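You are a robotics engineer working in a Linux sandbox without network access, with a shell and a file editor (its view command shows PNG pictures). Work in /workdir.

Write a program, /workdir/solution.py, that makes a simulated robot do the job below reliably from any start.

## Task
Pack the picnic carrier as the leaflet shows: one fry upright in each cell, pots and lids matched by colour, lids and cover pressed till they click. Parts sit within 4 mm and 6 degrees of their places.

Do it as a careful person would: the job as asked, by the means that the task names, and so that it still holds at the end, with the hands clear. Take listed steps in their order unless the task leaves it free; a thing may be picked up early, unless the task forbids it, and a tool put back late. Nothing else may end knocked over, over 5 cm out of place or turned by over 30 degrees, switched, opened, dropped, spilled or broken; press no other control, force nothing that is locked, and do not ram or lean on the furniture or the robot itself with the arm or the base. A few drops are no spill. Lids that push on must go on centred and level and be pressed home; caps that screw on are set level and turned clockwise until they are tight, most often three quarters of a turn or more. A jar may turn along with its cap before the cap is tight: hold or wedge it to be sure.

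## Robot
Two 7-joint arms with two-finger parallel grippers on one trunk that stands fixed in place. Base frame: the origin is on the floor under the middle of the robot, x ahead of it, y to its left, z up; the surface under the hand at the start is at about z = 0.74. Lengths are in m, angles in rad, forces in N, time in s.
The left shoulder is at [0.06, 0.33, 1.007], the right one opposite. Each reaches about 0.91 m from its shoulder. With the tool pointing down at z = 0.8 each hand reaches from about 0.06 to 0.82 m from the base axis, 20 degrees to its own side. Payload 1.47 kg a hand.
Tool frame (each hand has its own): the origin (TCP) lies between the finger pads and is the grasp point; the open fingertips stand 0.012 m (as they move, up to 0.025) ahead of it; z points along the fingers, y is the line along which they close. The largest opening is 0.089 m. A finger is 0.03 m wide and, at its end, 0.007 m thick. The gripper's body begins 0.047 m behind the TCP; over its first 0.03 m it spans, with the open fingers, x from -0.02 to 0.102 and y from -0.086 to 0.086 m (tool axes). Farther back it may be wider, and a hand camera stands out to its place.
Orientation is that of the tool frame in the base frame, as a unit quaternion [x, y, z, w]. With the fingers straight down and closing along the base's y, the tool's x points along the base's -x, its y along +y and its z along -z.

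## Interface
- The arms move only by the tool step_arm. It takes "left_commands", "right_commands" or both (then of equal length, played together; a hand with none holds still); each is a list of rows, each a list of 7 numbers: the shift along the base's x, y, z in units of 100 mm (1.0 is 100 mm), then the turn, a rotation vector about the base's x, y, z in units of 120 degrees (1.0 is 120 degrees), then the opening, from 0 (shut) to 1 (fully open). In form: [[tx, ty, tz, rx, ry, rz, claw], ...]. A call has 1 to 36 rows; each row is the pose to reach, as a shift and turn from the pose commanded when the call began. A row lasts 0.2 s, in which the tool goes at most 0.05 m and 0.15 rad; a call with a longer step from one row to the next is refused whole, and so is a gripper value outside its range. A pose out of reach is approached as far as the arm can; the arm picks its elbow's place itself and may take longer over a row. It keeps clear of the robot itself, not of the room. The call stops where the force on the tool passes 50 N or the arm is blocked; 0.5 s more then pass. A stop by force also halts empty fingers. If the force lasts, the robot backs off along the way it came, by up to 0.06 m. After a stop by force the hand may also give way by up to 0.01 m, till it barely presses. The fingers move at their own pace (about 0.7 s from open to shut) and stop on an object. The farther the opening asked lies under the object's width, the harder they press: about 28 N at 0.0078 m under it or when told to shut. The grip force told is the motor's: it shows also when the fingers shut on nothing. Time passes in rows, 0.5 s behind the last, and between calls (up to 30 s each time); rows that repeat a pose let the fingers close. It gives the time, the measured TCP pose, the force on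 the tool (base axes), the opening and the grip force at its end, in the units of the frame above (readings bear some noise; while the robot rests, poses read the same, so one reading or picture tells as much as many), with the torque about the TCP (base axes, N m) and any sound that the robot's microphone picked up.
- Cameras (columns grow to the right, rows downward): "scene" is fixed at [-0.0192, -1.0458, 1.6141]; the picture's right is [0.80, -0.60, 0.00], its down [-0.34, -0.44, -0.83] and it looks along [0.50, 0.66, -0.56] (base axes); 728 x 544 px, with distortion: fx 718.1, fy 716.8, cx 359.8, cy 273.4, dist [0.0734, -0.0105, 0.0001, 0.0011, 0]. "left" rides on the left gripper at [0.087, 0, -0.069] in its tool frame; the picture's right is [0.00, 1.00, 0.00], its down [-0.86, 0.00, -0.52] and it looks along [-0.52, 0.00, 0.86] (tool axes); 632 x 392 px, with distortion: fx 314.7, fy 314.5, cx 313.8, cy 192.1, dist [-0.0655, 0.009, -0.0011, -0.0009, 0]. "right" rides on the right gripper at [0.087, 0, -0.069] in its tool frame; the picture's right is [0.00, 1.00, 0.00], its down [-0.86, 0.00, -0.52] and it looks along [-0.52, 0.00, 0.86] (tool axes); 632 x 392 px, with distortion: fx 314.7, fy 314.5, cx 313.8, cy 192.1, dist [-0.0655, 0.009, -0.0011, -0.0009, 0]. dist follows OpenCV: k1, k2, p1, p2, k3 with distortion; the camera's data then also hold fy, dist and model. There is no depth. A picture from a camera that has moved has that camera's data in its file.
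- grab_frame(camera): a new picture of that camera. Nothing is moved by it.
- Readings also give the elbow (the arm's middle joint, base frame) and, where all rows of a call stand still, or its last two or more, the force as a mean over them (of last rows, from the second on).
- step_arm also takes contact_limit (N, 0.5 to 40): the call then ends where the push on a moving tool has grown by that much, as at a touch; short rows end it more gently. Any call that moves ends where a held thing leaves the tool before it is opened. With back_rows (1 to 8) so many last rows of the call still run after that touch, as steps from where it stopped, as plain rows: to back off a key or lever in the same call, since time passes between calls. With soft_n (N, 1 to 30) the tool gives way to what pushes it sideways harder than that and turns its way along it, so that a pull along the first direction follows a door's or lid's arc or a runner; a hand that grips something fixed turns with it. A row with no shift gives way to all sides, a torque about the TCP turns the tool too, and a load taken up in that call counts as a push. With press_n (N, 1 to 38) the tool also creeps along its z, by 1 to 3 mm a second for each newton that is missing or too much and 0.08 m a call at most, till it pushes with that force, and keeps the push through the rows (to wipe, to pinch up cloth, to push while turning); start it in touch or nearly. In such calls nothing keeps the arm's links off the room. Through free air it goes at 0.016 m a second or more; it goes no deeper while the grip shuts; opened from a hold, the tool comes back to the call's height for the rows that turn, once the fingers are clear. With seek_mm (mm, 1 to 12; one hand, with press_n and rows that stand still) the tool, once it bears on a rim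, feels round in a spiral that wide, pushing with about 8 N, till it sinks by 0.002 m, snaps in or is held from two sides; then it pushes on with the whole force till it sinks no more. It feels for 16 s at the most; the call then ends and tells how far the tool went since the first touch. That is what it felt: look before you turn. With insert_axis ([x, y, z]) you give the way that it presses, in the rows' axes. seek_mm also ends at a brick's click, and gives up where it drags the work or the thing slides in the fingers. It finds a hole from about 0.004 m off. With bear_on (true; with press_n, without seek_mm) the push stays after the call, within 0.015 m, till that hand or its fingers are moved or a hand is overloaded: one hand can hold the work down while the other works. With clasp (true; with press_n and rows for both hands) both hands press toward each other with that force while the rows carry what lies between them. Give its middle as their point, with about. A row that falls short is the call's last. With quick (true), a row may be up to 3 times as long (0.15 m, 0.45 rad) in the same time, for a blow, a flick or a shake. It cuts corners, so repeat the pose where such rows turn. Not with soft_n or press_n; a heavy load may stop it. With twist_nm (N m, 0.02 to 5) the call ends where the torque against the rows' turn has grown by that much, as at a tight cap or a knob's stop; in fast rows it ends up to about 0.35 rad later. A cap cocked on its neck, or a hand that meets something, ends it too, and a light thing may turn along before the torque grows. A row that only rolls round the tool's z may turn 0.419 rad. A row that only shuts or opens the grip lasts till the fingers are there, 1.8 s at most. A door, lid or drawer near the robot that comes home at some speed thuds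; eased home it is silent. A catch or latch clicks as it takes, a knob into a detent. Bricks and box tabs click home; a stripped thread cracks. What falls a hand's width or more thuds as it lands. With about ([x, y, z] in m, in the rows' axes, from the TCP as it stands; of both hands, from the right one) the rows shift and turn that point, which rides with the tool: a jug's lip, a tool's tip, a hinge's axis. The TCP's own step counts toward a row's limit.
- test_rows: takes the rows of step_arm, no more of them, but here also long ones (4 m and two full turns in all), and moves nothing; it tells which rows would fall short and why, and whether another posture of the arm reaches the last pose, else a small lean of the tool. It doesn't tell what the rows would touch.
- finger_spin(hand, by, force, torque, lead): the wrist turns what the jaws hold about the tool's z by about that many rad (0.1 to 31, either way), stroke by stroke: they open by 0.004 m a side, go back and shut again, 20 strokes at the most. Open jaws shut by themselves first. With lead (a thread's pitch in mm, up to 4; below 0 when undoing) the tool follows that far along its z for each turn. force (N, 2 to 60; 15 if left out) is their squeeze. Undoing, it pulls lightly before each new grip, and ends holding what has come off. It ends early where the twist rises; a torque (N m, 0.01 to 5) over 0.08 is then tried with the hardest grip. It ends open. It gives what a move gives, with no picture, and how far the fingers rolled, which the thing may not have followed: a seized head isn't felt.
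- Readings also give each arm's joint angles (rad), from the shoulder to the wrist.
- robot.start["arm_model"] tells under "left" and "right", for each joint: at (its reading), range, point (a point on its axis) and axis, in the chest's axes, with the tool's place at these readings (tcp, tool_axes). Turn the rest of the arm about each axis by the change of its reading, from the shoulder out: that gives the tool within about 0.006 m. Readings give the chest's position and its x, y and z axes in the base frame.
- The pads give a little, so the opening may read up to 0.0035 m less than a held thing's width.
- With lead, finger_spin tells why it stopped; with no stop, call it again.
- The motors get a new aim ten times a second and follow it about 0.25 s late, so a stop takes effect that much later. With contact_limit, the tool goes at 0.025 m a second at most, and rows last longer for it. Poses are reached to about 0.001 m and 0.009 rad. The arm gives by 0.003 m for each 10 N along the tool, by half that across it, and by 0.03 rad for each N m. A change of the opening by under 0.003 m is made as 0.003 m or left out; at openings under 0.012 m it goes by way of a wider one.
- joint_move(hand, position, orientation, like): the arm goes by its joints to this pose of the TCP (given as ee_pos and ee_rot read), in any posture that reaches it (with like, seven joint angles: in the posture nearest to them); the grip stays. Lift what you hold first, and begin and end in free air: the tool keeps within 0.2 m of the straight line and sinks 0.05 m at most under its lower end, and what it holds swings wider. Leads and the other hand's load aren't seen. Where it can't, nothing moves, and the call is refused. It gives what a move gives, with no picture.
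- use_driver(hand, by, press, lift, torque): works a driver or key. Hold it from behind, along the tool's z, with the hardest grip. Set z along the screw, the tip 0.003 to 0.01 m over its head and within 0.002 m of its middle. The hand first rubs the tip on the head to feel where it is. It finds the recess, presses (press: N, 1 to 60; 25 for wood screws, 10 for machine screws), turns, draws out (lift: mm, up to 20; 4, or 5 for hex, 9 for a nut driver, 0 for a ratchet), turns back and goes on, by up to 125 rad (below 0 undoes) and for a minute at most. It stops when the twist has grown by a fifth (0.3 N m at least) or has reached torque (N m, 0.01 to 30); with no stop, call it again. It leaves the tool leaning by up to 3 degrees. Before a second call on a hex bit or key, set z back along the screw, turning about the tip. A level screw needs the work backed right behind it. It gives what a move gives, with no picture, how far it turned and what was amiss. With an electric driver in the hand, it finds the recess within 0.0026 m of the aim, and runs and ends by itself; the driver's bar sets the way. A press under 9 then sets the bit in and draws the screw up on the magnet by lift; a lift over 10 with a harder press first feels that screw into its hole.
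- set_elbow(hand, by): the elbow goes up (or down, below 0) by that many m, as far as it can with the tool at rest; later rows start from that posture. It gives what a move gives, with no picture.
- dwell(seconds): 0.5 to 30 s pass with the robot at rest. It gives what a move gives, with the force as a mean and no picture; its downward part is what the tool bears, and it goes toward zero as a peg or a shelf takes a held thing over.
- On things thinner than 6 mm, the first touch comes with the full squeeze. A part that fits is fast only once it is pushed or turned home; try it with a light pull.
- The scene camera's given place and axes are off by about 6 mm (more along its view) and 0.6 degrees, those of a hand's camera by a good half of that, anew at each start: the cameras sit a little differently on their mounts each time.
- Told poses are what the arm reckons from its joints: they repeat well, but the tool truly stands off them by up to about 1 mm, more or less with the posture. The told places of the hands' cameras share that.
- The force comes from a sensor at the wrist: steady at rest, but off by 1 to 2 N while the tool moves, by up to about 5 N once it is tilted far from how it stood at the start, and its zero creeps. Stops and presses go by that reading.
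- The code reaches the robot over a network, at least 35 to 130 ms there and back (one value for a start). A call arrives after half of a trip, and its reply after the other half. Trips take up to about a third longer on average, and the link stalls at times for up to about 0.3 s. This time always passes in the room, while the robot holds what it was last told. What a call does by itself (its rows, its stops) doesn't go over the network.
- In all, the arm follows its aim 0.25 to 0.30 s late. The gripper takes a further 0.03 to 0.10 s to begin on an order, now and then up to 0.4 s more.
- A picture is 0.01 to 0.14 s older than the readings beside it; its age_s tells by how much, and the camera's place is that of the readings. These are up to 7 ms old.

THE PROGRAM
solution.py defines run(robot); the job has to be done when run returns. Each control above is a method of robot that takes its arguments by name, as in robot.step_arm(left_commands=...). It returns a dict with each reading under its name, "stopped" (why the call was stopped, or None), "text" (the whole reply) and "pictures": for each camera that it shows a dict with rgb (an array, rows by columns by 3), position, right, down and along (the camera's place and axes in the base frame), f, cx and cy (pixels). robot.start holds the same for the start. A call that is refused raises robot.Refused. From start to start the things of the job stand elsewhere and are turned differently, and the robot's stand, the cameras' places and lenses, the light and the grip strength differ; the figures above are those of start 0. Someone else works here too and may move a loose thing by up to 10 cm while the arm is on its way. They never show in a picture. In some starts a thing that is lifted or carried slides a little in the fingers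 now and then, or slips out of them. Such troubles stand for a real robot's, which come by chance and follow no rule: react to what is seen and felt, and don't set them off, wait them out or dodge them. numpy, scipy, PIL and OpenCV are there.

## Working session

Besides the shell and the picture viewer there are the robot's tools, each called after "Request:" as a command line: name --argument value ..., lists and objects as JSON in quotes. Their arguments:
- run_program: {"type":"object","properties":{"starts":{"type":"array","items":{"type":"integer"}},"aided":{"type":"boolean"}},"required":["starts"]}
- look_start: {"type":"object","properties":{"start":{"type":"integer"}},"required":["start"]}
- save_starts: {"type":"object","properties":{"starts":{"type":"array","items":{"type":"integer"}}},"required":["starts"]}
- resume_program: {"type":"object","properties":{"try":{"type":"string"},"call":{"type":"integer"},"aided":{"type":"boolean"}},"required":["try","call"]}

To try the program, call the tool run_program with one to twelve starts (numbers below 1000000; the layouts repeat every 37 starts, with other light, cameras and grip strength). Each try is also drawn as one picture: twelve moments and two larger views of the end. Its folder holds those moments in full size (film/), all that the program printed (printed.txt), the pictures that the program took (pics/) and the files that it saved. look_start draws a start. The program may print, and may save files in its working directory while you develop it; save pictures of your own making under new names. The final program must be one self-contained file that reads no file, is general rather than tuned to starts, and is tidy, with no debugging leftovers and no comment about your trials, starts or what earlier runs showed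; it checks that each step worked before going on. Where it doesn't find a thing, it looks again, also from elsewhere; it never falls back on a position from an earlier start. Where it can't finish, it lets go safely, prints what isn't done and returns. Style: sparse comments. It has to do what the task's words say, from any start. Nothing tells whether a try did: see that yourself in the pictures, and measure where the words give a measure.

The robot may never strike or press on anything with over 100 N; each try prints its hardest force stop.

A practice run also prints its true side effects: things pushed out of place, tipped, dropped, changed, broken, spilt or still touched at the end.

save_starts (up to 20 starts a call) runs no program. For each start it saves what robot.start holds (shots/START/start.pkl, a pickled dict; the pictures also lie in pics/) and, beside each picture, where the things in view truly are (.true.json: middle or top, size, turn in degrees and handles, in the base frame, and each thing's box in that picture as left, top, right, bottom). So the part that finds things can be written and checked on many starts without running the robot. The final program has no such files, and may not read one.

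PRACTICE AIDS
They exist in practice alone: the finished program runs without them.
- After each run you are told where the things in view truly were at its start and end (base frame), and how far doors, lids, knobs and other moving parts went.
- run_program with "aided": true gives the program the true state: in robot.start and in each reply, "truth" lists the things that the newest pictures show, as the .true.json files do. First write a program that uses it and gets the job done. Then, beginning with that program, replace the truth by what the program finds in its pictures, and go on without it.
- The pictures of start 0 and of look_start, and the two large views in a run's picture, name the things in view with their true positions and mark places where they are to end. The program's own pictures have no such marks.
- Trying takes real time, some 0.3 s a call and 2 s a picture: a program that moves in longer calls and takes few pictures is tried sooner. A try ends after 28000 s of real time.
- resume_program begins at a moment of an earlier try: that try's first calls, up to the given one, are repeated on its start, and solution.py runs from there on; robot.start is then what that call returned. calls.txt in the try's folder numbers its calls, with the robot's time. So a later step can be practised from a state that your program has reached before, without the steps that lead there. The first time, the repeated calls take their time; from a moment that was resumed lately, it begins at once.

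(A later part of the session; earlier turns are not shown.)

```bash
cd /workdir && ls && ls runs 2>/dev/null | tail -20; cat dev/lg.sh; wc -l src/*.py
```

```text
dev
log.txt
pics
runs
shots
solution.py
src
start0
tmp
038_start282
038_start283
038_start287
038_start291
038_start292
038_start295
039_start292
040_start292
041_start259
041_start260
041_start261
041_start264
041_start265
041_start336
041_start340
041_start345
041_start351
041_start354
041_start357
041_start369
#!/bin/bash
# lg.sh RUN from to [all]: compact log between call numbers
f=/workdir/runs/$1/log.txt
awk -v a=${2:-0} -v b=${3:-99999} '{n=substr($1,2)+0; if ($1 ~ /^\[/) cur=n; if (cur>=a && cur<=b) print}' $f | { if [ -z "$4" ]; then grep -v "    step\|joint_move\| placing [0-9]"; else cat; fi; } | sed -E 's/^\[([0-9]+) [0-9]+s\]/\1/; s/ [0-9.]+s$//; s/-0\. /0 /g; s/([0-9])\. /\1 /g; s/\.\]/]/g; s/ +/ /g; s/\[ /[/g; s/ \]/]/g; s/ r \[-?0(\.[012])? -?0(\.[012])? -?0(\.[012])?\]//' | cut -c1-${W:-170}
  314 src/10_geometry.py
  458 src/20_vision.py
  179 src/30_arm.py
  221 src/40_plan.py
  273 src/50_scene.py
  555 src/60_job.py
 2000 total
```

```bash
cd /workdir && cat src/50_scene.py
```

```text
# ---------------------------------------------------------------- the things on the table

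WORKSPACE = 300, 1020, -650, 650
FOUND = 0.45
LEANS = [pose(pitch=tilt) @ pose(yaw=yaw) for tilt in (13, 26, 39) for yaw in (0, 45, 90, 135)]


class Thing:
    """A thing whose pose is kept relative to what carries it; seats are its places in its home's frame."""

    def __init__(self, name, shape, home=None, seats=(), entry=26, drops=(0,)):
        self.name, self.shape, self.home, self.seats, self.entry, self.drops = name, shape, home, seats, entry, drops
        self.carrier = self.local = self.seat = self.last = self.glimpse = None
        self.askew = False

    @property
    def T(self):
        if self.carrier is None:
            return self.local
        return None if (T := self.carrier.T) is None else T @ self.local

    @property
    def centre(self):
        return apply(self.T, self.shape.centre)

    def put(self, T, carrier=None, seat=None, askew=False):
        self.local = T if carrier is None else inv(carrier.T) @ T
        self.carrier, self.seat, self.askew = carrier, seat, askew

    def lose(self):
        self.last = self.last if self.T is None else self.centre
        self.put(None)

    def place(self, seat):
        """Where it belongs in its home; a fry makes up for half of the holder's play in the base."""
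        if self.shape is not FRY:
            return self.seats[seat]
        return shifted(self.seats[seat], *apply(inv(self.home.local), self.home.seats[0][:3, 3])[:2] / 2)

    def astray(self, shift=2.4, turn=4.5):
        """Whether a fry stands too far from its place, or too much turned."""
        off = inv(self.place(self.seat)) @ self.local
        return norm(off[:2, 3]) > shift or abs((heading(off) + 45) % 90 - 45) > turn

    def rides(self, other):
        return self is other or isinstance(self.carrier, Thing) and self.carrier.rides(other)


def around(point, reach):
    return point[0] - reach, point[0] + reach, point[1] - reach, point[1] + reach


class Scene:
    """Where everything is, as far as the pictures tell."""

    def __init__(self):
        self.base, self.leaflet = Thing("base", BASE), Thing("leaflet", LEAFLET)
        self.tray, self.rack = Thing("tray", TRAY), Thing("rack", RACK)
        self.pots = [Thing(f"{c} pot", POTS[c], self.base, [pose(x, 37, 6)]) for c, x in RINGS.items()]
        self.lids = [Thing(f"{c} lid", LIDS[c], pot, [pose(z=34)], 14, [3]) for c, pot in zip(RINGS, self.pots)]
        self.shaker = Thing("shaker", SHAKER, self.base, [pose(53.5, -40.5, 6)])
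        self.ice = Thing("ice pack", ICE, self.base, [pose(53.5, -3.5, 6)])
        self.holder = Thing("holder", HOLDER, self.base, [pose(-30, -27.5, 6)])
        self.long = Thing("long divider", LONG, self.holder, [pose(z=4)], 52)
        grooves = [pose(x, 0, 4, 90) for x in (-16.5, 16.5)]
        self.shorts = [Thing("short divider", SHORT, self.holder, grooves, 56, [14, 18, 22]) for _ in grooves]
        cells = [pose(x, y, 4) for x in (0, -33, 33) for y in (-16.5, 16.5)]
        self.fries = [Thing("fry", FRY, self.holder, cells, 57, [0, 4, 8]) for _ in cells]
        self.cover = Thing("cover", COVER, self.base, [pose(z=16)], 19, [2])
        self.parts = [*self.pots, *self.lids, self.shaker, self.ice, self.holder, self.long, *self.shorts,
                      *self.fries, self.cover]
        self.things = [self.base, self.leaflet, self.tray, self.rack, *self.parts]
        self.bare = self.clutter = np.zeros(CELLS, bool)

    def others(self, thing=None):
        """Shapes and poses of everything but a thing and what it carries."""
        return [(t.shape, t.T) for t in self.things if t.T is not None and not t.rides(thing)]

    def model(self, thing):
        """A thing's shape with what sits firmly in it, and the loose things that it carries."""
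        riders = [t for t in self.parts if t is not thing and t.T is not None and t.rides(thing)]
        firm = [t for t in riders if t.shape not in (FRY, *DIVIDERS)]
        shape = thing.shape.joined([(t.shape, inv(thing.T) @ t.T) for t in firm]) if firm else thing.shape
        return shape, [(t.shape, t.T) for t in riders if t not in firm]

    def relief(self, without=None):
        return Relief(self.others(without), np.float32(TABLE) + np.float32(100) * self.clutter)

    def find(self, thing, views, area, rests=None, floor=0.0, loose=False, beat=0.0):
        """Search an area for a thing; returns how well it was seen, or 0 if no better than beat."""
        shape, others = self.model(thing)[0], self.others(thing)
        if loose and shape in DIVIDERS:
            guesses = scatter(shape, views, others, area, self.relief(thing).maps[0] + 500 * ~self.bare)
        else:
            stances = [shape.resting(rest, TABLE + floor) for rest in rests or shape.rests[:1]]
            guesses = hunches(shape, views, others, area, stances, self.bare)
        if area is WORKSPACE and shape is not LEAFLET:
            guesses = [T for T in guesses if table_around(shape, T, views, others) > 0.45]
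        T, q = search(shape, views, others, guesses, loose)
        if area is WORKSPACE and q > 0:
            thing.glimpse = apply(T, shape.centre)
        if q < max(beat, 0.52 if thing is self.base else 0.36 if thing is self.cover else FOUND):
            return 0.0
        level = shape.resting(shape.levelled(T), TABLE)
        askew = loose and apart(shape, T, level) > 2.5
        thing.put(level if loose and not askew else T, askew=askew)
        return q

    def relocate(self, thing, views, area):
        """Search for a thing that may have fallen, onto the table, onto something else or into its place."""
        q = self.find(thing, views, area, thing.shape.rests)
        stances = thing.shape.rests + LEANS * (thing.shape in (HOLDER, COVER))
        for floor in [0] if thing.shape in DIVIDERS else (8, 22, 38, 54, 75) if q < 0.7 else ():
            q = self.find(thing, views, around(thing.last, 130), stances, floor, True, q + 0.05) or q
        if q:
            self.turn_over(thing, views)
        places = [(spot.pose, thing.home, spot.seat) for spot in self.goals(thing, [0])]
        places += [(spot.pose, self.rack, None) for spot in self.slots(thing)]
        # The rim of the base looks like that of a seated cover.
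        shape = HANDLE if thing is self.cover else thing.shape
        for place, carrier, seat in places:
            spread = freedom((3, 3, 4), (5, 5, 5 if shape.spin else 0))
            T, better = fit(shape, place, best_views(shape, place, views), self.others(thing), spread)
            if better > max(q, FOUND):
                q = better
                thing.put(T, carrier, seat if apart(shape, T, place) < 7 else None)
        return q

    def turn_over(self, thing, views):
        """Settle which way up a lid is: its closed side shows no edges within the rim."""
        def marks(T):
            return sum((t.support() - 0.1).sum() for t in traces(LID_FACE, T, facing, self.others(thing), 0))

        if thing in self.lids:
            eyes = [apply(inv(thing.T), view.T[:3, 3]) for view in views]
            facing = [view for view, eye in zip(views, eyes) if abs(eye[2]) > 0.4 * norm(eye)]
            thing.put(min(thing.T, thing.T @ pose(z=12, roll=180), key=marks), askew=thing.askew)

    def find_all(self, views):
        """Look for everything that has no pose yet; returns what is still missing."""
        for thing in (self.leaflet, self.cover, self.tray, self.holder, self.rack, self.ice, self.shaker,
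                      *self.pots, *self.lids):
            if thing.T is None:
                self.find(thing, views, WORKSPACE)
        for fry in self.fries if self.tray.T is not None else ():
            if fry.T is None and self.find(fry, views, around(self.tray.centre, 115), floor=12.5):
                fry.put(fry.T, self.tray)
        if self.long.T is None and self.rack.T is not None:
            def support(T):
                at = T @ pose(0, 40, 6)
                return fit(LONG, at, best_views(LONG, at, views), self.others(), freedom((0.3, 2, 1), (0, 0, 1), at))[1]

            self.rack.put(max((self.rack.T @ twin for twin in RACK.twins), key=support))
            for divider, y in zip((self.long, *self.shorts), SLOTS):
                divider.put(self.rack.T @ pose(0, y, 6), self.rack)
        return [thing for thing in self.things if thing.T is None]

    def chart(self, views):
        """Map the bare table top, and what stands on it without being part of the job."""
        xs, ys = (CORNER[k] + np.arange(2, CELLS[k], 4) for k in (0, 1))
        grid = np.stack(np.meshgrid(xs, ys, TABLE, indexing="ij"), -1)[:, :, 0]
        plain = np.zeros(grid.shape[:2], bool)
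        for view in views:
            uv = view.project(grid)
            plain |= (view.lookup(view.colour("table", 1), uv) > 128) & view.sees(uv)
        known = widen(Relief(self.others(), np.float32(0)).maps[12][2::4, 2::4], 5) > 0
        deep = np.nonzero(plain[:, abs(ys - self.base.T[1, 3]) < 300].mean(1) > 0.2)[0]
        wide = np.nonzero(plain[deep].mean(0) > 0.2)[0]
        top = np.zeros(plain.shape, np.uint8)
        top[deep[0] + 2:deep[-1], wide[0] + 2:wide[-1] - 2] = 1
        bare = top * cv2.morphologyEx((plain | known).astype(np.uint8), cv2.MORPH_CLOSE, np.ones((3, 3)))
        clutter = cv2.morphologyEx(top - bare, cv2.MORPH_OPEN, np.ones((7, 7)))
        self.bare, self.clutter = (np.kron(m, np.ones((4, 4), np.uint8)) > 0 for m in (bare, clutter))

    def refit(self, thing, views, shift=6.0, turn=4.0, least=0.8 * FOUND):
        """Adjust a thing's pose to the pictures; returns how well they show it there, or 0."""
        (shape, loose), start = self.model(thing), thing.shape.levelled(thing.T)
        if thing.carrier is self.rack:
            start, spread = thing.T, freedom((3, 2, 0.5), (3, 0, 2), self.rack.T)
        elif thing.seat is not None:
            spread = freedom((shift, shift, 0), (0, 0, turn))
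        elif thing.askew:
            start, spread = thing.T, freedom(shift, 2 * turn)
        else:
            spread = freedom((shift, shift, 0.8), (0.3, 0.3, turn))
            floor = TABLE + 12.5 * (thing.carrier is self.tray)
            if abs(apply(start, shape.corners)[:, 2].min() - floor) < 4:
                start = shape.resting(start, floor)
        T, q = fit(shape, start, views, self.others(thing) + loose, spread)
        if q < least:
            return 0.0
        thing.put(T, thing.carrier, thing.seat, thing.askew)
        return q

    def stands(self, fry, view):
        """Refit a fry to a picture from straight above; returns whether it shows the fry standing."""
        end, misfit = fry_end(view, pose(*fry.centre + 37 * UP))
        eye = view.T[:3, 3]
        beside = eye + (apply(end, circle(15.5, 0)) - eye) * 1.14
        spill = view.lookup(view.colour("gold", 1), view.project(beside)) * view.visible(beside, self.others(fry))
        if misfit > 0.9 or spill.mean() > 0.22 * 255:
            return False
        fry.put(shifted(end, z=-75), fry.carrier, fry.seat)
        return True

    def shown(self, thing, views):
        """The largest share of a thing's outline that one of the pictures should show."""
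        points = apply(thing.T, thing.shape.corners[thing.shape.corners[:, 2] > 2])
        return max(view.visible(points, self.others(thing)).mean() for view in views)

    def follow(self, thing, views):
        """Refit a thing, or find where on the table it has been slid to; returns how well it was seen, or 0."""
        q = self.refit(thing, views)
        if q > 0.52 or thing.askew or apply(thing.T, thing.shape.corners)[:, 2].min() > TABLE + 4:
            return q
        return self.find(thing, views, around(thing.centre, 125), [thing.shape.levelled(thing.T)], beat=q + 0.1) or q

    def update(self, views, point, reach=230):
        """Bring the things that stand on the table near a point up to date."""
        for thing in self.things:
            if thing.carrier is None and thing.T is not None and thing is not self.leaflet:
                if norm(thing.centre[:2] - point[:2]) < reach and self.shown(thing, views) > 0.7:
                    self.follow(thing, views)

    def off_tray(self, views):
        """Lose the fries that the pictures should show on the tray but do not; returns them."""
        gone = [fry for fry in self.fries
                if fry.carrier is self.tray and self.shown(fry, views) > 0.7 and not self.refit(fry, views)]
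        for fry in gone:
            fry.lose()
        return gone

    def starts(self, thing):
        """Where a thing can be gripped; a divider in its rack gives way by tilting, a fallen fry by rolling."""
        T, spots = thing.T, [Spot(thing.T)]
        if thing.shape is FRY and thing.seat is not None:
            return [Spot(T @ pose(yaw=yaw), 5 * (yaw % 180 == 0)) for yaw in range(0, 360, 90)]
        if thing.carrier is self.rack and T[2, 2] > 0.9:
            spots = [Spot(T @ pose(z=44, roll=tilt) @ pose(z=-44), 3 * (tilt != 0) + (tilt / 5) ** 2)
                     for tilt in range(-24, 25, 4)]
        if thing.shape is FRY and thing.askew:
            spots.append(Spot(T @ pose(yaw=-np.degrees(np.arctan2(T[2, 0], T[2, 1])))))
        return variants(thing.shape, spots)

    def goals(self, thing, drops=None):
        """Where a thing may be let go in its home; the inner cells are best filled first."""
        taken = [other.seat for other in self.parts if other is not thing and other.seats is thing.seats]
        places = {k: thing.home.T @ thing.place(k) for k in range(len(thing.seats)) if k not in taken}
        return [Spot(shifted(T, z=drop), 0.08 * (drop - thing.drops[0]) + 0.8 * (k > 1), k, drop)
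                for k, T in places.items() for drop in drops or thing.drops]

    def slots(self, thing):
        """The places in the rack that are free for a thing."""
        free = [y for y in SLOTS if thing.shape in DIVIDERS and self.rack.T is not None
                and not intrudes(LONG, self.rack.T @ pose(0, y, 6), self.others(thing))]
        return [Spot(self.rack.T @ thing.shape.set_at(pose(pitch=pitch), 0, y, 6), 10 + abs(pitch) / 45)
                for y in free for pitch in (0, 90, -90, 180)]

    def parking(self, thing):
        """Where a thing can be put down on the table and gripped anew."""
        free = self.bare & (self.relief(thing).maps[0] < TABLE + 1)
        room = cv2.distanceTransform(free.astype(np.uint8), cv2.DIST_L2, 5)[::10, ::10] - thing.shape.radius
        xs, ys = np.meshgrid(*(CORNER[k] + np.arange(0, CELLS[k], 10) for k in (0, 1)), indexing="ij")
        spots = []
        for x, y in (thing.T[:2, 3], (500, 0)):
            merit = np.minimum(room, 70) - 0.15 * np.hypot(xs - x, ys - y) - 1e3 * (room < 14)
            i = np.unravel_index(merit.argmax(), merit.shape)
            for rest in thing.shape.rests if merit[i] > -500 else ():
                for yaw in range(0, 360, 45) if thing.shape.spin or abs(rest[2, 2]) < 0.5 else [0]:
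                    spots.append(Spot(thing.shape.set_at(pose(yaw=yaw) @ rest, xs[i], ys[i], TABLE)))
        return spots
```

```bash
cd /workdir && cat src/60_job.py | head -290
```

```text
# ---------------------------------------------------------------- the job

def cloud_of(arm):
    """Points on the hand and on what it holds, in the tool frame; a load held off its middle may swing down."""
    cloud = [*hand(round(arm.width), 2), hand(round(arm.width if arm.load else arm.wish), 2)[0]]
    if arm.load:
        low, high = arm.load.shape.centre - arm.load.shape.half, arm.load.shape.centre + arm.load.shape.half
        box = apply(arm.load.local, skin([(low[0], high[0], low[1], high[1], z) for z in (low[2], high[2])], 9))
        up = arm.T[2, :3]
        cloud += [box, box - up * abs(np.cross(box.mean(0) - PADS, up)[1])]
    return np.vstack(cloud)


def over(T, other):
    """T at the height of another pose."""
    return shifted(T, z=other[2, 3] - T[2, 3])


class Job(Scene):
    def __init__(self, robot):
        super().__init__()
        self.arms = [Arm(robot, "left"), Arm(robot, "right")]
        self.active = None

    # moving

    def use(self, arm):
        if self.active is not arm:
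            self.park()
        self.active = arm

    def handy(self, point):
        """Put the arm to use that is best placed to look at a point."""
        arm = min(self.arms, key=lambda a: (not a.load, norm(point - a.shoulder) - 80 * (a is self.active)))
        self.use(arm)
        return arm

    def park(self):
        if arm := self.active:
            with suppress(Trouble):
                self.travel(arm, arm.rest)
            with suppress(Trouble):
                arm.unwind()
            self.active = None

    def retreat(self):
        if arm := self.active:
            with suppress(Trouble):
                self.back_off(arm, min(25, TABLE + 250 - arm.T[2, 3]))
            if arm.twisted:
                self.park()

    @contextmanager
    def attempt(self):
        """After a mishap in the block, tell of it and get clear."""
        try:
            yield
        except Trouble as trouble:
            print(trouble)
            self.retreat()

    def forgive(self):
        for arm in self.arms:
            arm.shunned.clear()

    def clear_of(self, arm, T):
        """The pose T, raised until the hand and its load are clear of everything."""
        relief = self.relief(arm.load)
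        for _ in range(2):
            T = arm.within_reach(shifted(T, z=max(relief.rise(T, cloud_of(arm), 12) + 12, 0)), 4)
        return T

    def rise(self, arm):
        clear = self.clear_of(arm, arm.T)
        if clear[2, 3] > arm.T[2, 3] + 2:
            arm.go(arm.within_reach(shifted(arm.T, z=min(40, clear[2, 3] - arm.T[2, 3])), 2), clear, step=20)

    def travel(self, arm, goal):
        """Rise clear of everything and move over it to a clear pose at or above the goal."""
        self.rise(arm)
        goal, cruise = self.clear_of(arm, goal), TABLE + (20 if arm.load else 115)
        if gap(arm.T, goal) > 3:
            arm.go(*route(arm, goal, self.relief(arm.load), cloud_of(arm), cruise), step=30 if arm.load else 45)

    def descend(self, arm, T, touch, slow=6):
        """Go straight down to T until something is touched; returns how far short of T the tool stopped."""
        height = max(arm.T[2, 3] - T[2, 3], 0)
        if gap(arm.T, over(T, arm.T)) > 3:
            arm.go(arm.within_reach(over(T, arm.T), 1), step=20)
        heights = [height, *np.arange(height, slow, -5), *np.arange(min(slow, height), 0, -2), 0]
        arm.go(*(arm.within_reach(shifted(T, z=h), 1) for h in heights), step=8, touch=touch)
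        return arm.T[2, 3] - T[2, 3]

    def back_off(self, arm, height):
        arm.go(arm.within_reach(shifted(arm.T, z=height), 1), step=12)

    # looking

    def look(self, arm):
        """A picture, without the haze of the clear cover once that lies between the camera and the base."""
        return arm.look(0.35 * (self.cover.carrier is not None))

    def sweep_table(self, shift=0):
        self.park()
        views = []
        for arm in self.arms:
            for x, y in (540, 380), (720, 350), (720, 40), (540, 70):
                T = tool(0, 0, 0, 0, 31)
                point = np.array([x - shift, (y + 2 * shift) * arm.sign, TABLE])
                arm.go(arm.within_reach(shifted(T, *(point - apply(T @ arm.camera, [0, 0, 410])))))
                views.append(arm.look())
            arm.grey = table_grey(views[-4:]) if arm.grey is None else arm.grey
            arm.go(arm.rest)
            arm.unwind()
        return views

    def survey(self):
        for arm in self.arms[::-1]:
            arm.go(shifted(arm.T, z=max(1050 - arm.T[2, 3], 0)), arm.rest)
            arm.unwind()
        views = self.sweep_table()
        if not self.find(self.base, views, WORKSPACE):
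            views += self.sweep_table(50)
            if not self.find(self.base, views, WORKSPACE):
                raise Trouble("the base is not to be seen")
        self.find(self.leaflet, views, WORKSPACE)
        for arm in self.arms:
            self.use(arm)
            close = []
            for bearing, lean, distance, aside in ((110, 0, 250, 70), (20, 20, 300, -120), (0, 10, 300, 120),
                                                   (-80, 0, 230, -60), (-145, 0, 280, 0)):
                self.travel(arm, arm.aiming(self.base.centre, arm.sign * bearing, lean, distance, arm.sign * aside))
                close.append(arm.look())
            self.base.put(calibrate(arm, close, self.base.T))
        for view in views:
            view.cache.clear()
        self.find(self.leaflet, views, WORKSPACE)
        if self.find_all(views):
            views += self.sweep_table(50)
            for thing in self.find_all(views):
                if thing.T is None and thing.glimpse is not None:
                    self.find_all(self.circle(thing.glimpse))
                thing.last = self.base.centre
        self.chart(views)

    def circle(self, point, distance=280, arm=None):
        """Pictures of a point from three sides."""
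        arm, views = arm or self.handy(point), []
        for bearing in sorted((-100, 0, 100), reverse=bool(arm.bearing(arm.T) > 0)):
            self.travel(arm, arm.aiming(np.r_[point[:2], TABLE + 20], bearing, 0 if bearing else 5, distance))
            if not arm.load and arm.wish < SPAN:
                arm.grip(SPAN)
            views.append(self.look(arm))
        return views

    def recover(self, thing):
        """Find a thing near where it was last, else anywhere, else near where it showed faintly from afar."""
        def found(views, area):
            self.update(views, thing.last)
            return [self.relocate(lost, views, area) for lost in (thing, *self.off_tray(views))][0]

        def near(point):
            return point is not None and found(self.circle(point, RANDOM.uniform(250, 290)), around(point, 190))

        self.forgive()
        if not (near(thing.last) or found(self.sweep_table(RANDOM.uniform(0, 50)), WORKSPACE) or near(thing.glimpse)):
            raise Trouble(f"the {thing.name} is not to be seen")

    def check_home(self, home, view):
        """Refit what a thing is to go into."""
        whole = self.base if home.rides(self.base) else home
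        if not self.follow(whole, [view]):
            if not self.follow(whole, self.circle(whole.centre, 330)):
                raise Trouble(f"the {whole.name} is not to be seen")
        elif home is not whole:
            self.refit(home, [view], 2.8, 1.2, 0.7)

    def check_upright(self, fry, arm):
        """Whether a fry is seen standing, from straight above."""
        for bearing in 0, 30, -30:
            centre = fry.centre
            T = tool(0, 0, 0, np.degrees(arm.azimuth(centre)) + bearing, 20)
            self.travel(arm, shifted(T, *centre + 185 * UP - (T @ arm.camera)[:3, 3]))
            view = arm.look()
            if fry.seat is not None:
                self.check_home(fry.home, view)
            if norm(fry.centre - centre) < 10 and self.stands(fry, view):
                return True
        return False

    def check_grip(self, arm, view):
        """Refit the held thing, which may have slid in the fingers; returns whether it is seen there."""
        def refit(*spread):
            return fit(thing.shape, start, [view], self.others(thing), freedom(*spread))

        thing, start = arm.load, arm.T @ arm.grasp
        if thing.shape is FRY:
            axes = np.c_[np.cross(arm.T[:3, 1], start[:3, 2]), arm.T[:3, 1], start[:3, 2]]
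            T, q = refit((0.5, 0.5, 4), (4, 0, 0), axes, apply(start, FRY.centre) - apply(arm.T, PADS))
        else:
            T, q = refit((1.3, 0.6, 1.3), (0.6, 1.5, 0.6), arm.T)
            slid, better = refit((12, 0.6, 12), (0.6, 22, 0.6), arm.T) if q < 0.7 else (T, q)
            if better > max(q + 0.22, 0.45):
                T, q, arm.grasp = slid, better, inv(arm.T) @ slid
        thing.put(T if q > 0.3 else start, arm)
        return q > 0.3

    # handling

    def choose(self, thing):
        """The best way to move a thing: home if it can be, else to where it can be gripped anew."""
        arms = {arm: 0.8 * (arm is not self.active) for arm in self.arms}
        relief, starts, goals = self.relief(thing), self.starts(thing), self.goals(thing)
        racked = thing.carrier is self.rack
        goals += [] if racked else self.slots(thing)
        best = best_plan(arms, thing.shape, starts, goals, relief)
        least = best.cost - 8
        for spot in (self.slots(thing) if racked else self.parking(thing)) if least > 10 else ():
            there = best_plan(arms, thing.shape, starts, [spot], relief)
            if there.cost < least and apart(thing.shape, spot.pose, thing.T) > 15:
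                onward = best_plan(arms, thing.shape, variants(thing.shape, [spot]), goals, relief).cost
                aimless = 100 + angle(spot.pose[:3, 2], goals[0].pose[:3, 2]) + 20 * RANDOM.random()
                if there.cost + min(onward, aimless) < least:
                    best, least = there, there.cost + min(onward, aimless)
        if best.arm is None:
            if thing.seat is None:
                self.drag(thing)
            raise Trouble(f"no grip on the {thing.name}")
        return best

    @staticmethod
    def vantage(thing, T):
        """A pose behind a grip from which the camera sees the thing well."""
        if T[2, 0] < -0.1 or T[2, 0] > 0.6:
            T = tool(*thing.centre, heading(T), 30 * (T[2, 0] > 0))
        return T @ pose(z=apply(inv(T), thing.centre)[2] - 55 - 1.1 * thing.shape.radius)

    def study(self, thing, arm, vantage):
        """Look at a thing from close by; returns whether it was where it was thought to be."""
        views, before = [], thing.T
        standing = thing.shape is FRY and abs(before[2, 2]) > 0.98
        if standing and self.check_upright(thing, arm):
            return True
        if standing or thing.askew:
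            views += self.circle(thing.centre, 200, arm)
        elif thing.carrier is self.rack:
            self.travel(arm, min((vantage @ pose(y=y) for y in (-75, 75)), key=lambda T: -arm.slack(T)))
            views.append(arm.look())
        self.travel(arm, vantage)
        views.append(arm.look())
        self.update(views, arm.T[:3, 3])
        if thing.seat is not None:
            self.check_home(thing.home, views[-1])
        elif not self.follow(thing, views):
            thing.lose()
            raise Trouble(f"the {thing.name} is not where it was")
        elif thing.last is not None:
            self.turn_over(thing, views)
        return apart(thing.shape, before, thing.T) < 12

    def take(self, thing, choose):
        """Look at a thing and grip it by the plan that choose gives."""
        seen = None
        for attempt in range(8):
            plan = choose(thing)
            arm, pick, place = plan.arm, plan.pick.tool, plan.place.tool
            if attempt == 0 and arm.twisted:
                self.park()
            self.use(arm)
            self.rise(arm)
            vantage, lifted, lowering = (arm.within_reach(T, 4) for T in (
                self.vantage(thing, pick), shifted(pick, z=60), shifted(place, z=60)))
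            if not arm.can(vantage, lifted, pick, lifted, lowering, place):
                arm.shunned.append(place if arm.can(vantage, lifted, pick) else pick)
                if arm.twisted:
                    self.park()
                continue
            arm.wish = plan.pick.opening
            if seen is arm:
                break
            seen = arm if self.study(thing, arm, vantage) else None
        else:
            raise Trouble(f"no way to the {thing.name}")
        self.travel(arm, pick)
        if self.descend(arm, pick, 5, 2) > 2:
            arm.shunned.append(pick)
            raise Trouble(f"something is in the way of the {thing.name}")
        if thing.shape in DIVIDERS and plan.width > 10:
            # Feel for what it lies on, and leave room for the tips to advance as they close.
            self.descend(arm, shifted(pick, z=-9), 2, 9)
```

```bash
cd /workdir && cat src/60_job.py | tail -n +291
```

```text
            self.back_off(arm, (tip_depth(arm.width) - tip_depth(plan.width)) * pick[2, 2] - 0.7)
        arm.grip(0)
        if not max(plan.width - 4.5, 0.45 * plan.width) < arm.width < plan.width + 4.5:
            arm.grip(plan.pick.opening)
            arm.shunned.append(pick)
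            if thing.seat is None:
                thing.lose()
            raise Trouble(f"the grip on the {thing.name} missed")
        return plan

    def lift(self, thing):
        """Pick a thing up; returns the spot that it is meant for."""
        plan = self.take(thing, self.choose)
        arm, start = plan.arm, plan.pick.spot.pose if thing.seat is None else thing.T
        leaving = start[:3, 2] if thing.carrier is self.rack and start[2, 2] > 0.9 else UP
        arm.load, arm.hold, arm.origin = thing, plan.width, plan.pick
        arm.grasp = inv(over(plan.pick.tool, arm.T)) @ start
        thing.put(arm.T @ arm.grasp, arm)
        arm.go(arm.within_reach(shifted(arm.T, *16 * leaving), 1), step=8)
        return plan.place.spot

    def placing(self, arm, spots):
        """How to bring the held thing to one of the spots, or just over it, with the grip as it is."""
        held = arm.load.local
        if arm.load.shape is FRY:
            # Let go from a slanting hand, a fry lands a little farther along the fingers.
            held = shifted(held, *1.9 * (UP - held[:3, 2] * held[2, 2]))
        grips, relief = Grips(arm.width, inv(held)[None], None), self.relief(arm.load)
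        for z in 0, 2, 4, 7:
            raised = [spot._replace(pose=shifted(spot.pose, z=z), drop=spot.drop + z) for spot in spots]
            if (stop := Stops(arm, None, grips, raised, relief, NARROW).best(0)).tool is not None:
                break
        return stop

    def release(self, arm, opening, T, carrier=None, seat=None):
        thing, arm.load = arm.load, None
        thing.put(T, carrier, seat)
        arm.grip(opening)
        if thing is self.cover:
            arm.go(arm.within_reach(arm.T @ pose(z=-35), 1), step=12)

    def set_down(self, arm, spot=None):
        """Put the held thing down: at the given spot, else at a free one, else where it came from."""
        thing = arm.load
        others = (variants(thing.shape, spots) for spots in (self.slots(thing), self.parking(thing)))
        for spots in filter(None, [spot and [spot], *others]):
            if thing.shape in DIVIDERS and abs(spots[0].pose[2, 1]) < 0.5:
                if self.insert(arm, self.rack, spots, 17):
                    return
            elif (stop := self.placing(arm, spots)).tool is not None:
                break
        else:
            stop = arm.origin
        self.travel(arm, stop.tool)
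        self.descend(arm, shifted(stop.tool, z=-6), 3, 14)
        self.release(arm, stop.opening, shifted(stop.spot.pose, z=-stop.spot.drop))
        if stop is arm.origin:
            thing.lose()

    def hover(self, arm, home, spots, entry, checked):
        """Bring the held thing just over one of the spots in a home's frame, by sight; returns the stop, or None."""
        stop = self.placing(arm, carried(home.T, spots))
        for _ in range(6):
            if stop.tool is None:
                break
            chosen = carried(inv(home.T), [stop.spot])
            if gap(arm.T, over(stop.tool, arm.T), 100) > 8:
                self.travel(arm, stop.tool)
            low = shifted(stop.tool, z=entry - stop.spot.drop)
            if arm.T[2, 3] > low[2, 3] + 12 and checked:
                self.descend(arm, low, 5, 0)
            view = self.look(arm)
            if not self.check_grip(arm, view):
                self.back_off(arm, 40)
                break
            self.check_home(home, view)
            stop, checked = self.placing(arm, carried(home.T, chosen)), True
            if stop.tool is None:
                stop = self.placing(arm, carried(home.T, spots))
            elif gap(arm.T, over(stop.tool, arm.T), 100) < 8 and arm.T[2, 3] < low[2, 3] + 14:
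                return stop
        return None

    def insert(self, arm, home, spots, entry):
        """Put the held thing into a home, starting from a height over one of the spots; returns whether it went in."""
        thing, spots = arm.load, carried(inv(home.T), spots)
        tries = (0, 0), (0, 0), (1.5, 0), (-1.5, 0), (0, 1.5), (0, -1.5), (3.2, 0), (-3.2, 0)
        if home is self.rack:
            tries = [(0, y) for y in (0, 1.2, -1.2, 2.4, -2.4, 3.6, -3.6)]
        for k, (x, y) in enumerate(tries[:1 if thing.shape is FRY else None]):
            if (stop := self.hover(arm, home, spots, entry, k > 0)) is None:
                break
            across, drop = (home.T if home is self.rack else stop.tool)[:2, 1], stop.spot.drop
            target = shifted(stop.tool, *(y * across + x * across[::-1] * (-1, 1)), -3)
            short = self.descend(arm, target, 4) - 3
            if short + drop < np.clip(entry - 15, 7, 30) or short < 2:
                self.release(arm, stop.opening, shifted(stop.spot.pose, z=-drop), home, stop.spot.seat)
                return True
            self.back_off(arm, max(entry - drop - short, 6))
        return False

    def move(self, thing):
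        """Carry a thing home, or to where it can be gripped anew; returns whether it is home."""
        spot = None if thing.carrier in self.arms else self.lift(thing)
        self.use(thing.carrier)
        for arm in self.arms:
            arm.clicks = 0
        if spot and spot.seat is None:
            self.set_down(self.active, spot)
        elif not self.insert(self.active, thing.home, variants(thing.shape, self.goals(thing)), thing.entry):
            self.set_down(self.active)
        return thing.seat is not None

    def touch(self, thing, spots, force):
        """Bear on one of the spots on a thing with shut fingers; returns the arm and its pose just clear of there."""
        relief, stops = self.relief(thing), []
        for arm in self.arms:
            options = Stops(arm, None, POKES, spots, relief, [0])
            stops += [(options.best(g), POKES.costs[g] + 6 * (arm is not self.active), arm)
                      for g in np.argsort(options.bounds + POKES.costs)[:6]]
        stop, _, arm = min(stops, key=lambda s: s[0].cost + s[1])
        if stop.tool is None:
            raise Trouble(f"the {thing.name} cannot be reached")
        self.use(arm)
        self.travel(arm, shifted(stop.tool, z=thing.drops[-1] + 8))
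        arm.grip(0)
        self.descend(arm, shifted(stop.tool, z=-6 - force), force, force + 10)
        return arm, stop.tool

    def press(self, thing, force):
        """Press on the middle of a thing's top; returns how far above its seat it stayed, roughly."""
        arm, clear = self.touch(thing, [Spot(thing.T @ pose(z=2 * thing.shape.half[2]))], force)
        proud = arm.T[2, 3] - clear[2, 3] + 3
        arm.go(arm.within_reach(shifted(clear, z=10), 1), step=10)
        return proud

    def drag(self, thing):
        """Slide a thing that cannot be gripped toward open space, with the fingertips on its top."""
        own = Relief([(thing.shape, thing.T)], np.float32(0)).maps[0]
        points = np.c_[np.argwhere(own) + CORNER, own[own > 0]][::11]
        taken = ~self.bare | (self.relief(thing).maps[0] > apply(thing.T, thing.shape.corners)[:, 2].min() + 4)
        room = cv2.distanceTransform((~taken).astype(np.uint8), cv2.DIST_L2, 5)
        shift = max(slides(points, taken, 130) or 15 * SIDES,
                    key=lambda s: np.minimum(room[cells_of(points + s)], 70).mean() - 0.1 * norm(s) + RANDOM.random())
        spots = [Spot(pose(*p), norm(p - thing.centre) / 8) for p in points[::len(points) // 40 + 1]]
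        try:
            arm, _ = self.touch(thing, spots, 3)
            start = shifted(arm.T, z=-2)
            arm.go(start, arm.within_reach(shifted(start, *shift)), step=5, touch=12)
            thing.put(shifted(thing.T, *(arm.T - start)[:3, 3]))
        finally:
            thing.lose()

    def fasten(self, thing):
        """Press a thing home if it needs that; returns whether it is."""
        if thing.shape is SHORT:
            return any(self.press(thing, force) < 2.5 for force in (6, 14))
        if thing not in (*self.lids, self.cover):
            return True
        for force in 24, 34:
            if self.press(thing, force) < -8 or any(arm.clicks for arm in self.arms):
                break
        return any(arm.clicks for arm in self.arms)

    def inspect(self, thing):
        """Whether pictures show a thing at its seat."""
        arm = self.active or self.handy(thing.centre)
        if thing.shape is FRY:
            return self.check_upright(thing, arm)
        self.travel(arm, self.vantage(thing, arm.T))
        view = self.look(arm)
        self.check_home(thing.home, view)
        if self.refit(thing, [view], 2, 2):
            return True
        views = self.circle(thing.centre, 220)
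        return self.follow(self.base, views) and self.refit(thing, views, 2, 2, 0.25)

    def pack(self, thing):
        """Bring a thing home, whatever state it is in; returns whether that worked."""
        self.forgive()
        for _ in range(12):
            with self.attempt():
                if thing.T is None:
                    self.recover(thing)
                if thing.seat is None and not self.move(thing):
                    continue
                if self.fasten(thing) and self.inspect(thing):
                    return True
                thing.lose()
                raise Trouble(f"the {thing.name} does not sit right")
        return False

    def straighten(self, fries):
        """Pack fries, and set anew those that stand off their places; returns whether all are packed."""
        for _ in range(3):
            if not all(self.pack(fry) for fry in fries):
                return False
            if not (astray := [fry for fry in fries if fry.astray()]):
                break
            for fry in astray:
                with self.attempt():
                    self.move(fry)
                if not self.pack(fry):
                    return False
        return True

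    def draw_near(self):
        """Slide the carrier by its holder toward the arm that serves the rack, if it is at the end of its reach."""
        def slack(point):
            return arm.slack(tool(*point[:2], TABLE + 140, 0))

        def choose(holder):
            arms = dict.fromkeys(self.arms, 0)
            plan = best_plan(arms, HOLDER, self.starts(holder), [Spot(holder.T)], self.relief(holder))
            if plan.arm is None:
                raise Trouble("no grip on the holder")
            return plan

        arm = min(self.arms, key=lambda a: norm(self.long.centre - a.shoulder))
        centre = self.holder.centre
        if slack(centre) > 12:
            return
        rim = apply(self.base.T, pieces(outline(91, 72, 0), 6)[:, :3])
        taken = ~self.bare | (self.relief(self.base).maps[12] > TABLE + 1)
        if shifts := [s for s in slides(rim, taken, 260) if slack(centre + s) > slack(centre) + 5]:
            shift = max(shifts, key=lambda s: min(slack(centre + s), 45) - 0.1 * norm(s))
            arm = self.take(self.holder, choose).arm
            start = arm.T
            try:
                arm.go(shifted(start, *shift), step=5, touch=18)
            finally:
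                self.base.put(shifted(self.base.T, *(arm.T - start)[:3, 3]))
                arm.grip(arm.width + 10)
            self.inspect(self.holder)

    def work(self):
        """Pack the parts in the leaflet's order; returns those that are not done."""
        todo = list(self.parts)
        try:
            self.survey()
            while todo:
                if todo[0] is self.long and self.long.T is not None:
                    with self.attempt():
                        self.draw_near()
                if todo[0].shape is FRY:
                    todo[:-1] = sorted(todo[:-1], key=lambda fry: np.inf if fry.T is None else fry.centre[0])
                if todo[0] is self.cover and not self.straighten(self.fries):
                    break
                if not (self.straighten(todo[:1]) if todo[0].shape is FRY else self.pack(todo[0])):
                    break
                todo.pop(0)
        except Exception as trouble:
            print(trouble)
        for arm in self.arms:
            if arm.load:
                self.use(arm)
                with suppress(Trouble):
                    self.set_down(arm)
        self.park()
        return todo or [fry for fry in self.fries if fry.astray(4, 6)]


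def run(robot):
    left = Job(robot).work()
    print("not done: " + ", ".join(thing.name for thing in left) if left else "the carrier is packed")
```

```bash
cd /workdir && dev/lg.sh 041_start340 290 425 | head -120
```

```text
297 refit RACK q 0.68 d [-0.2 -1.7 -0.1] 
297 refit LONG q 0.68 d [-0.4 0.1 -0.1] r [-0.1 -0.3 0.1] 
297 plan left cost 23.5 w 3 pick[21.6 lean -20 bear -83 slack 8 open 18] place[0.1 lean -0 bear -54 slack 63 open 13 seat 0 drop 0]
300 descend short -1.0
301 took w 6.5 q [0.2 1.2 0.2 0.7 -0.2 0.9 -1.4]
306 grip LONG q 0.64 d [0 -0.6 0] r [-0.1 0 -0.5] 
306 grip LONG q 0.85 d [-0.3 -0.6 -5.6] r [-0.1 -1.7 -0.5] 
306 refit BASE q 0.72 d [0.4 -0.6 0] 
306 refit HOLDER q 0.87 d [-0.3 0.2 0] 
307 descend short 0.2
308 insert True
312 refit BASE q 0.74 d [0.2 -0.2 0] 
312 refit HOLDER q 0.86 d [0 0 0] 
312 refit LONG q 0.89 d [-0.3 -0.3 0] 
312 inspect long divider 1.00 local (-0.2 0.3 4.0 yaw -0.1 tilt 0.0) 
312 PACKED long divider True
312 PACK short divider (786.1 102.7 745.9 yaw -99.9 tilt 0.0)
312 plan left cost 12.3 w 3 pick[9.9 lean -12 bear -83 slack 16 open 18] place[0.9 lean 0 bear 35 slack 71 open 13 seat 1 drop 22]
319 refit RACK q 0.53 d [5.6 -1.5 0] r [0 0 0.3] 
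319 refit SHORT q 0.63 d [0.5 -0.4 -0.1] r [0.1 0.4 0] 
319 plan left cost 13.5 w 3 pick[10.5 lean 19 bear -84 slack 13 open 18] place[0.9 lean 15 bear 36 slack 127 open 13 seat 1 drop 18]
322 descend short -0.2
323 took w 3.2 q [0.1 1.2 0.3 0.8 -0.1 1 -1.5]
328 grip SHORT q 0.84 d [-0.7 -0.2 -0.4] 
328 refit BASE q 0.84 d [0.5 0.1 0] 
328 refit HOLDER q 0.89 d [-0.1 -0.1 0] 
329 descend short 0.5
330 insert True
334 descend short 8.9
335 press 6 proud -0.1 clicks [0, 0]
338 refit BASE q 0.83 d [0.3 0 0] 
338 refit HOLDER q 0.92 d [0 0 0] 
338 refit SHORT q 0.90 d [0.3 0.3 0] 
338 inspect short divider 1.00 local (16.8 -0.4 4.0 yaw 90.0 tilt 0.0) 
338 PACKED short divider True
338 PACK short divider (752.3 107.9 746.0 yaw -99.6 tilt 0.0)
338 plan left cost 7.1 w 3 pick[4.9 lean -4 bear 98 slack 15 open 18] place[0.6 lean 0 bear 37 slack 46 open 13 seat 0 drop 22]
345 refit RACK q 0.74 d [7.1 -1 0] 
345 refit SHORT q 0.72 d [1.5 -0.4 0] r [0.4 2.6 0] 
345 plan left cost 9.5 w 3 pick[7.2 lean -5 bear 98 slack 11 open 18] place[0.8 lean 0 bear 37 slack 46 open 13 seat 0 drop 22]
348 descend short -0.0
349 took w 2.9 q [0.4 1.2 -0.3 0.8 0.3 1.2 1.6]
354 grip SHORT q 0.83 d [-0.7 0.1 -0.4] 
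354 refit BASE q 0.02 d [-1.8 3.9 0] r [0 0 1.7] 
354 search BASE 1 4 q 0.21 (614.3 -70.6 740.0 yaw -99.9 tilt 0.0)
363 refit BASE q 0.03 d [-8 0.5 0] r [0 0 3.4] 
363 search BASE 3 4 q 0.39 (614.4 -70.4 740.0 yaw -100.0 tilt 0.0)
363 TROUBLE the base is not to be seen
367 grip SHORT q 0.76 d [-0.7 0.1 -0.4] 
367 refit BASE q 0.03 d [-7.6 -9.3 0] r [0 0 3.8] 
367 search BASE 1 4 q 0.19 (614.5 -70.6 740.0 yaw -99.9 tilt 0.0)
376 refit BASE q 0.04 d [-6.1 1.8 0] r [0 0 2.2] 
376 search BASE 3 4 q 0.39 (614.4 -70.4 740.0 yaw -100.0 tilt 0.0)
376 TROUBLE the base is not to be seen
380 grip SHORT q 0.80 d [-0.7 0.1 -0.4] 
380 refit BASE q 0.02 d [-8.3 -9.3 0.1] r [0 0 -2.4] 
380 search BASE 1 4 q 0.20 (614.5 -70.4 740.0 yaw -99.9 tilt 0.0)
389 refit BASE q 0.04 d [-7.5 -1.8 0] r [0 0 1.4] 
389 search BASE 3 4 q 0.41 (614.3 -70.1 740.0 yaw -100.0 tilt 0.0)
389 TROUBLE the base is not to be seen
393 grip SHORT q 0.75 d [-0.7 0.1 -0.3] 
393 refit BASE q 0.03 d [-9.3 -7.9 0.1] 
393 search BASE 1 4 q 0.21 (614.6 -70.7 740.0 yaw -99.9 tilt 0.0)
402 refit BASE q 0.04 d [-5.4 -3.1 0] r [0 0 2.5] 
402 search BASE 3 4 q 0.42 (614.5 -70.4 740.0 yaw -100.0 tilt 0.0)
402 TROUBLE the base is not to be seen
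404 TROUBLE the left arm did not get there. 
409 grip SHORT q 0.73 d [0.1 0.1 0] 
409 refit BASE q 0.04 d [6.4 -2.9 0.1] r [0 0 0.9] 
409 search BASE 1 4 q 0.51 (614.5 -70.2 739.8 yaw -100.2 tilt 0.0)
418 refit BASE q 0.04 d [-6 0.2 0] r [0 0 1.9] 
418 search BASE 3 4 q 0.43 (614.4 -70.6 740.1 yaw -100.2 tilt 0.0)
418 TROUBLE the base is not to be seen
420 TROUBLE the short divider left the fingers
421 RECOVER short divider
```

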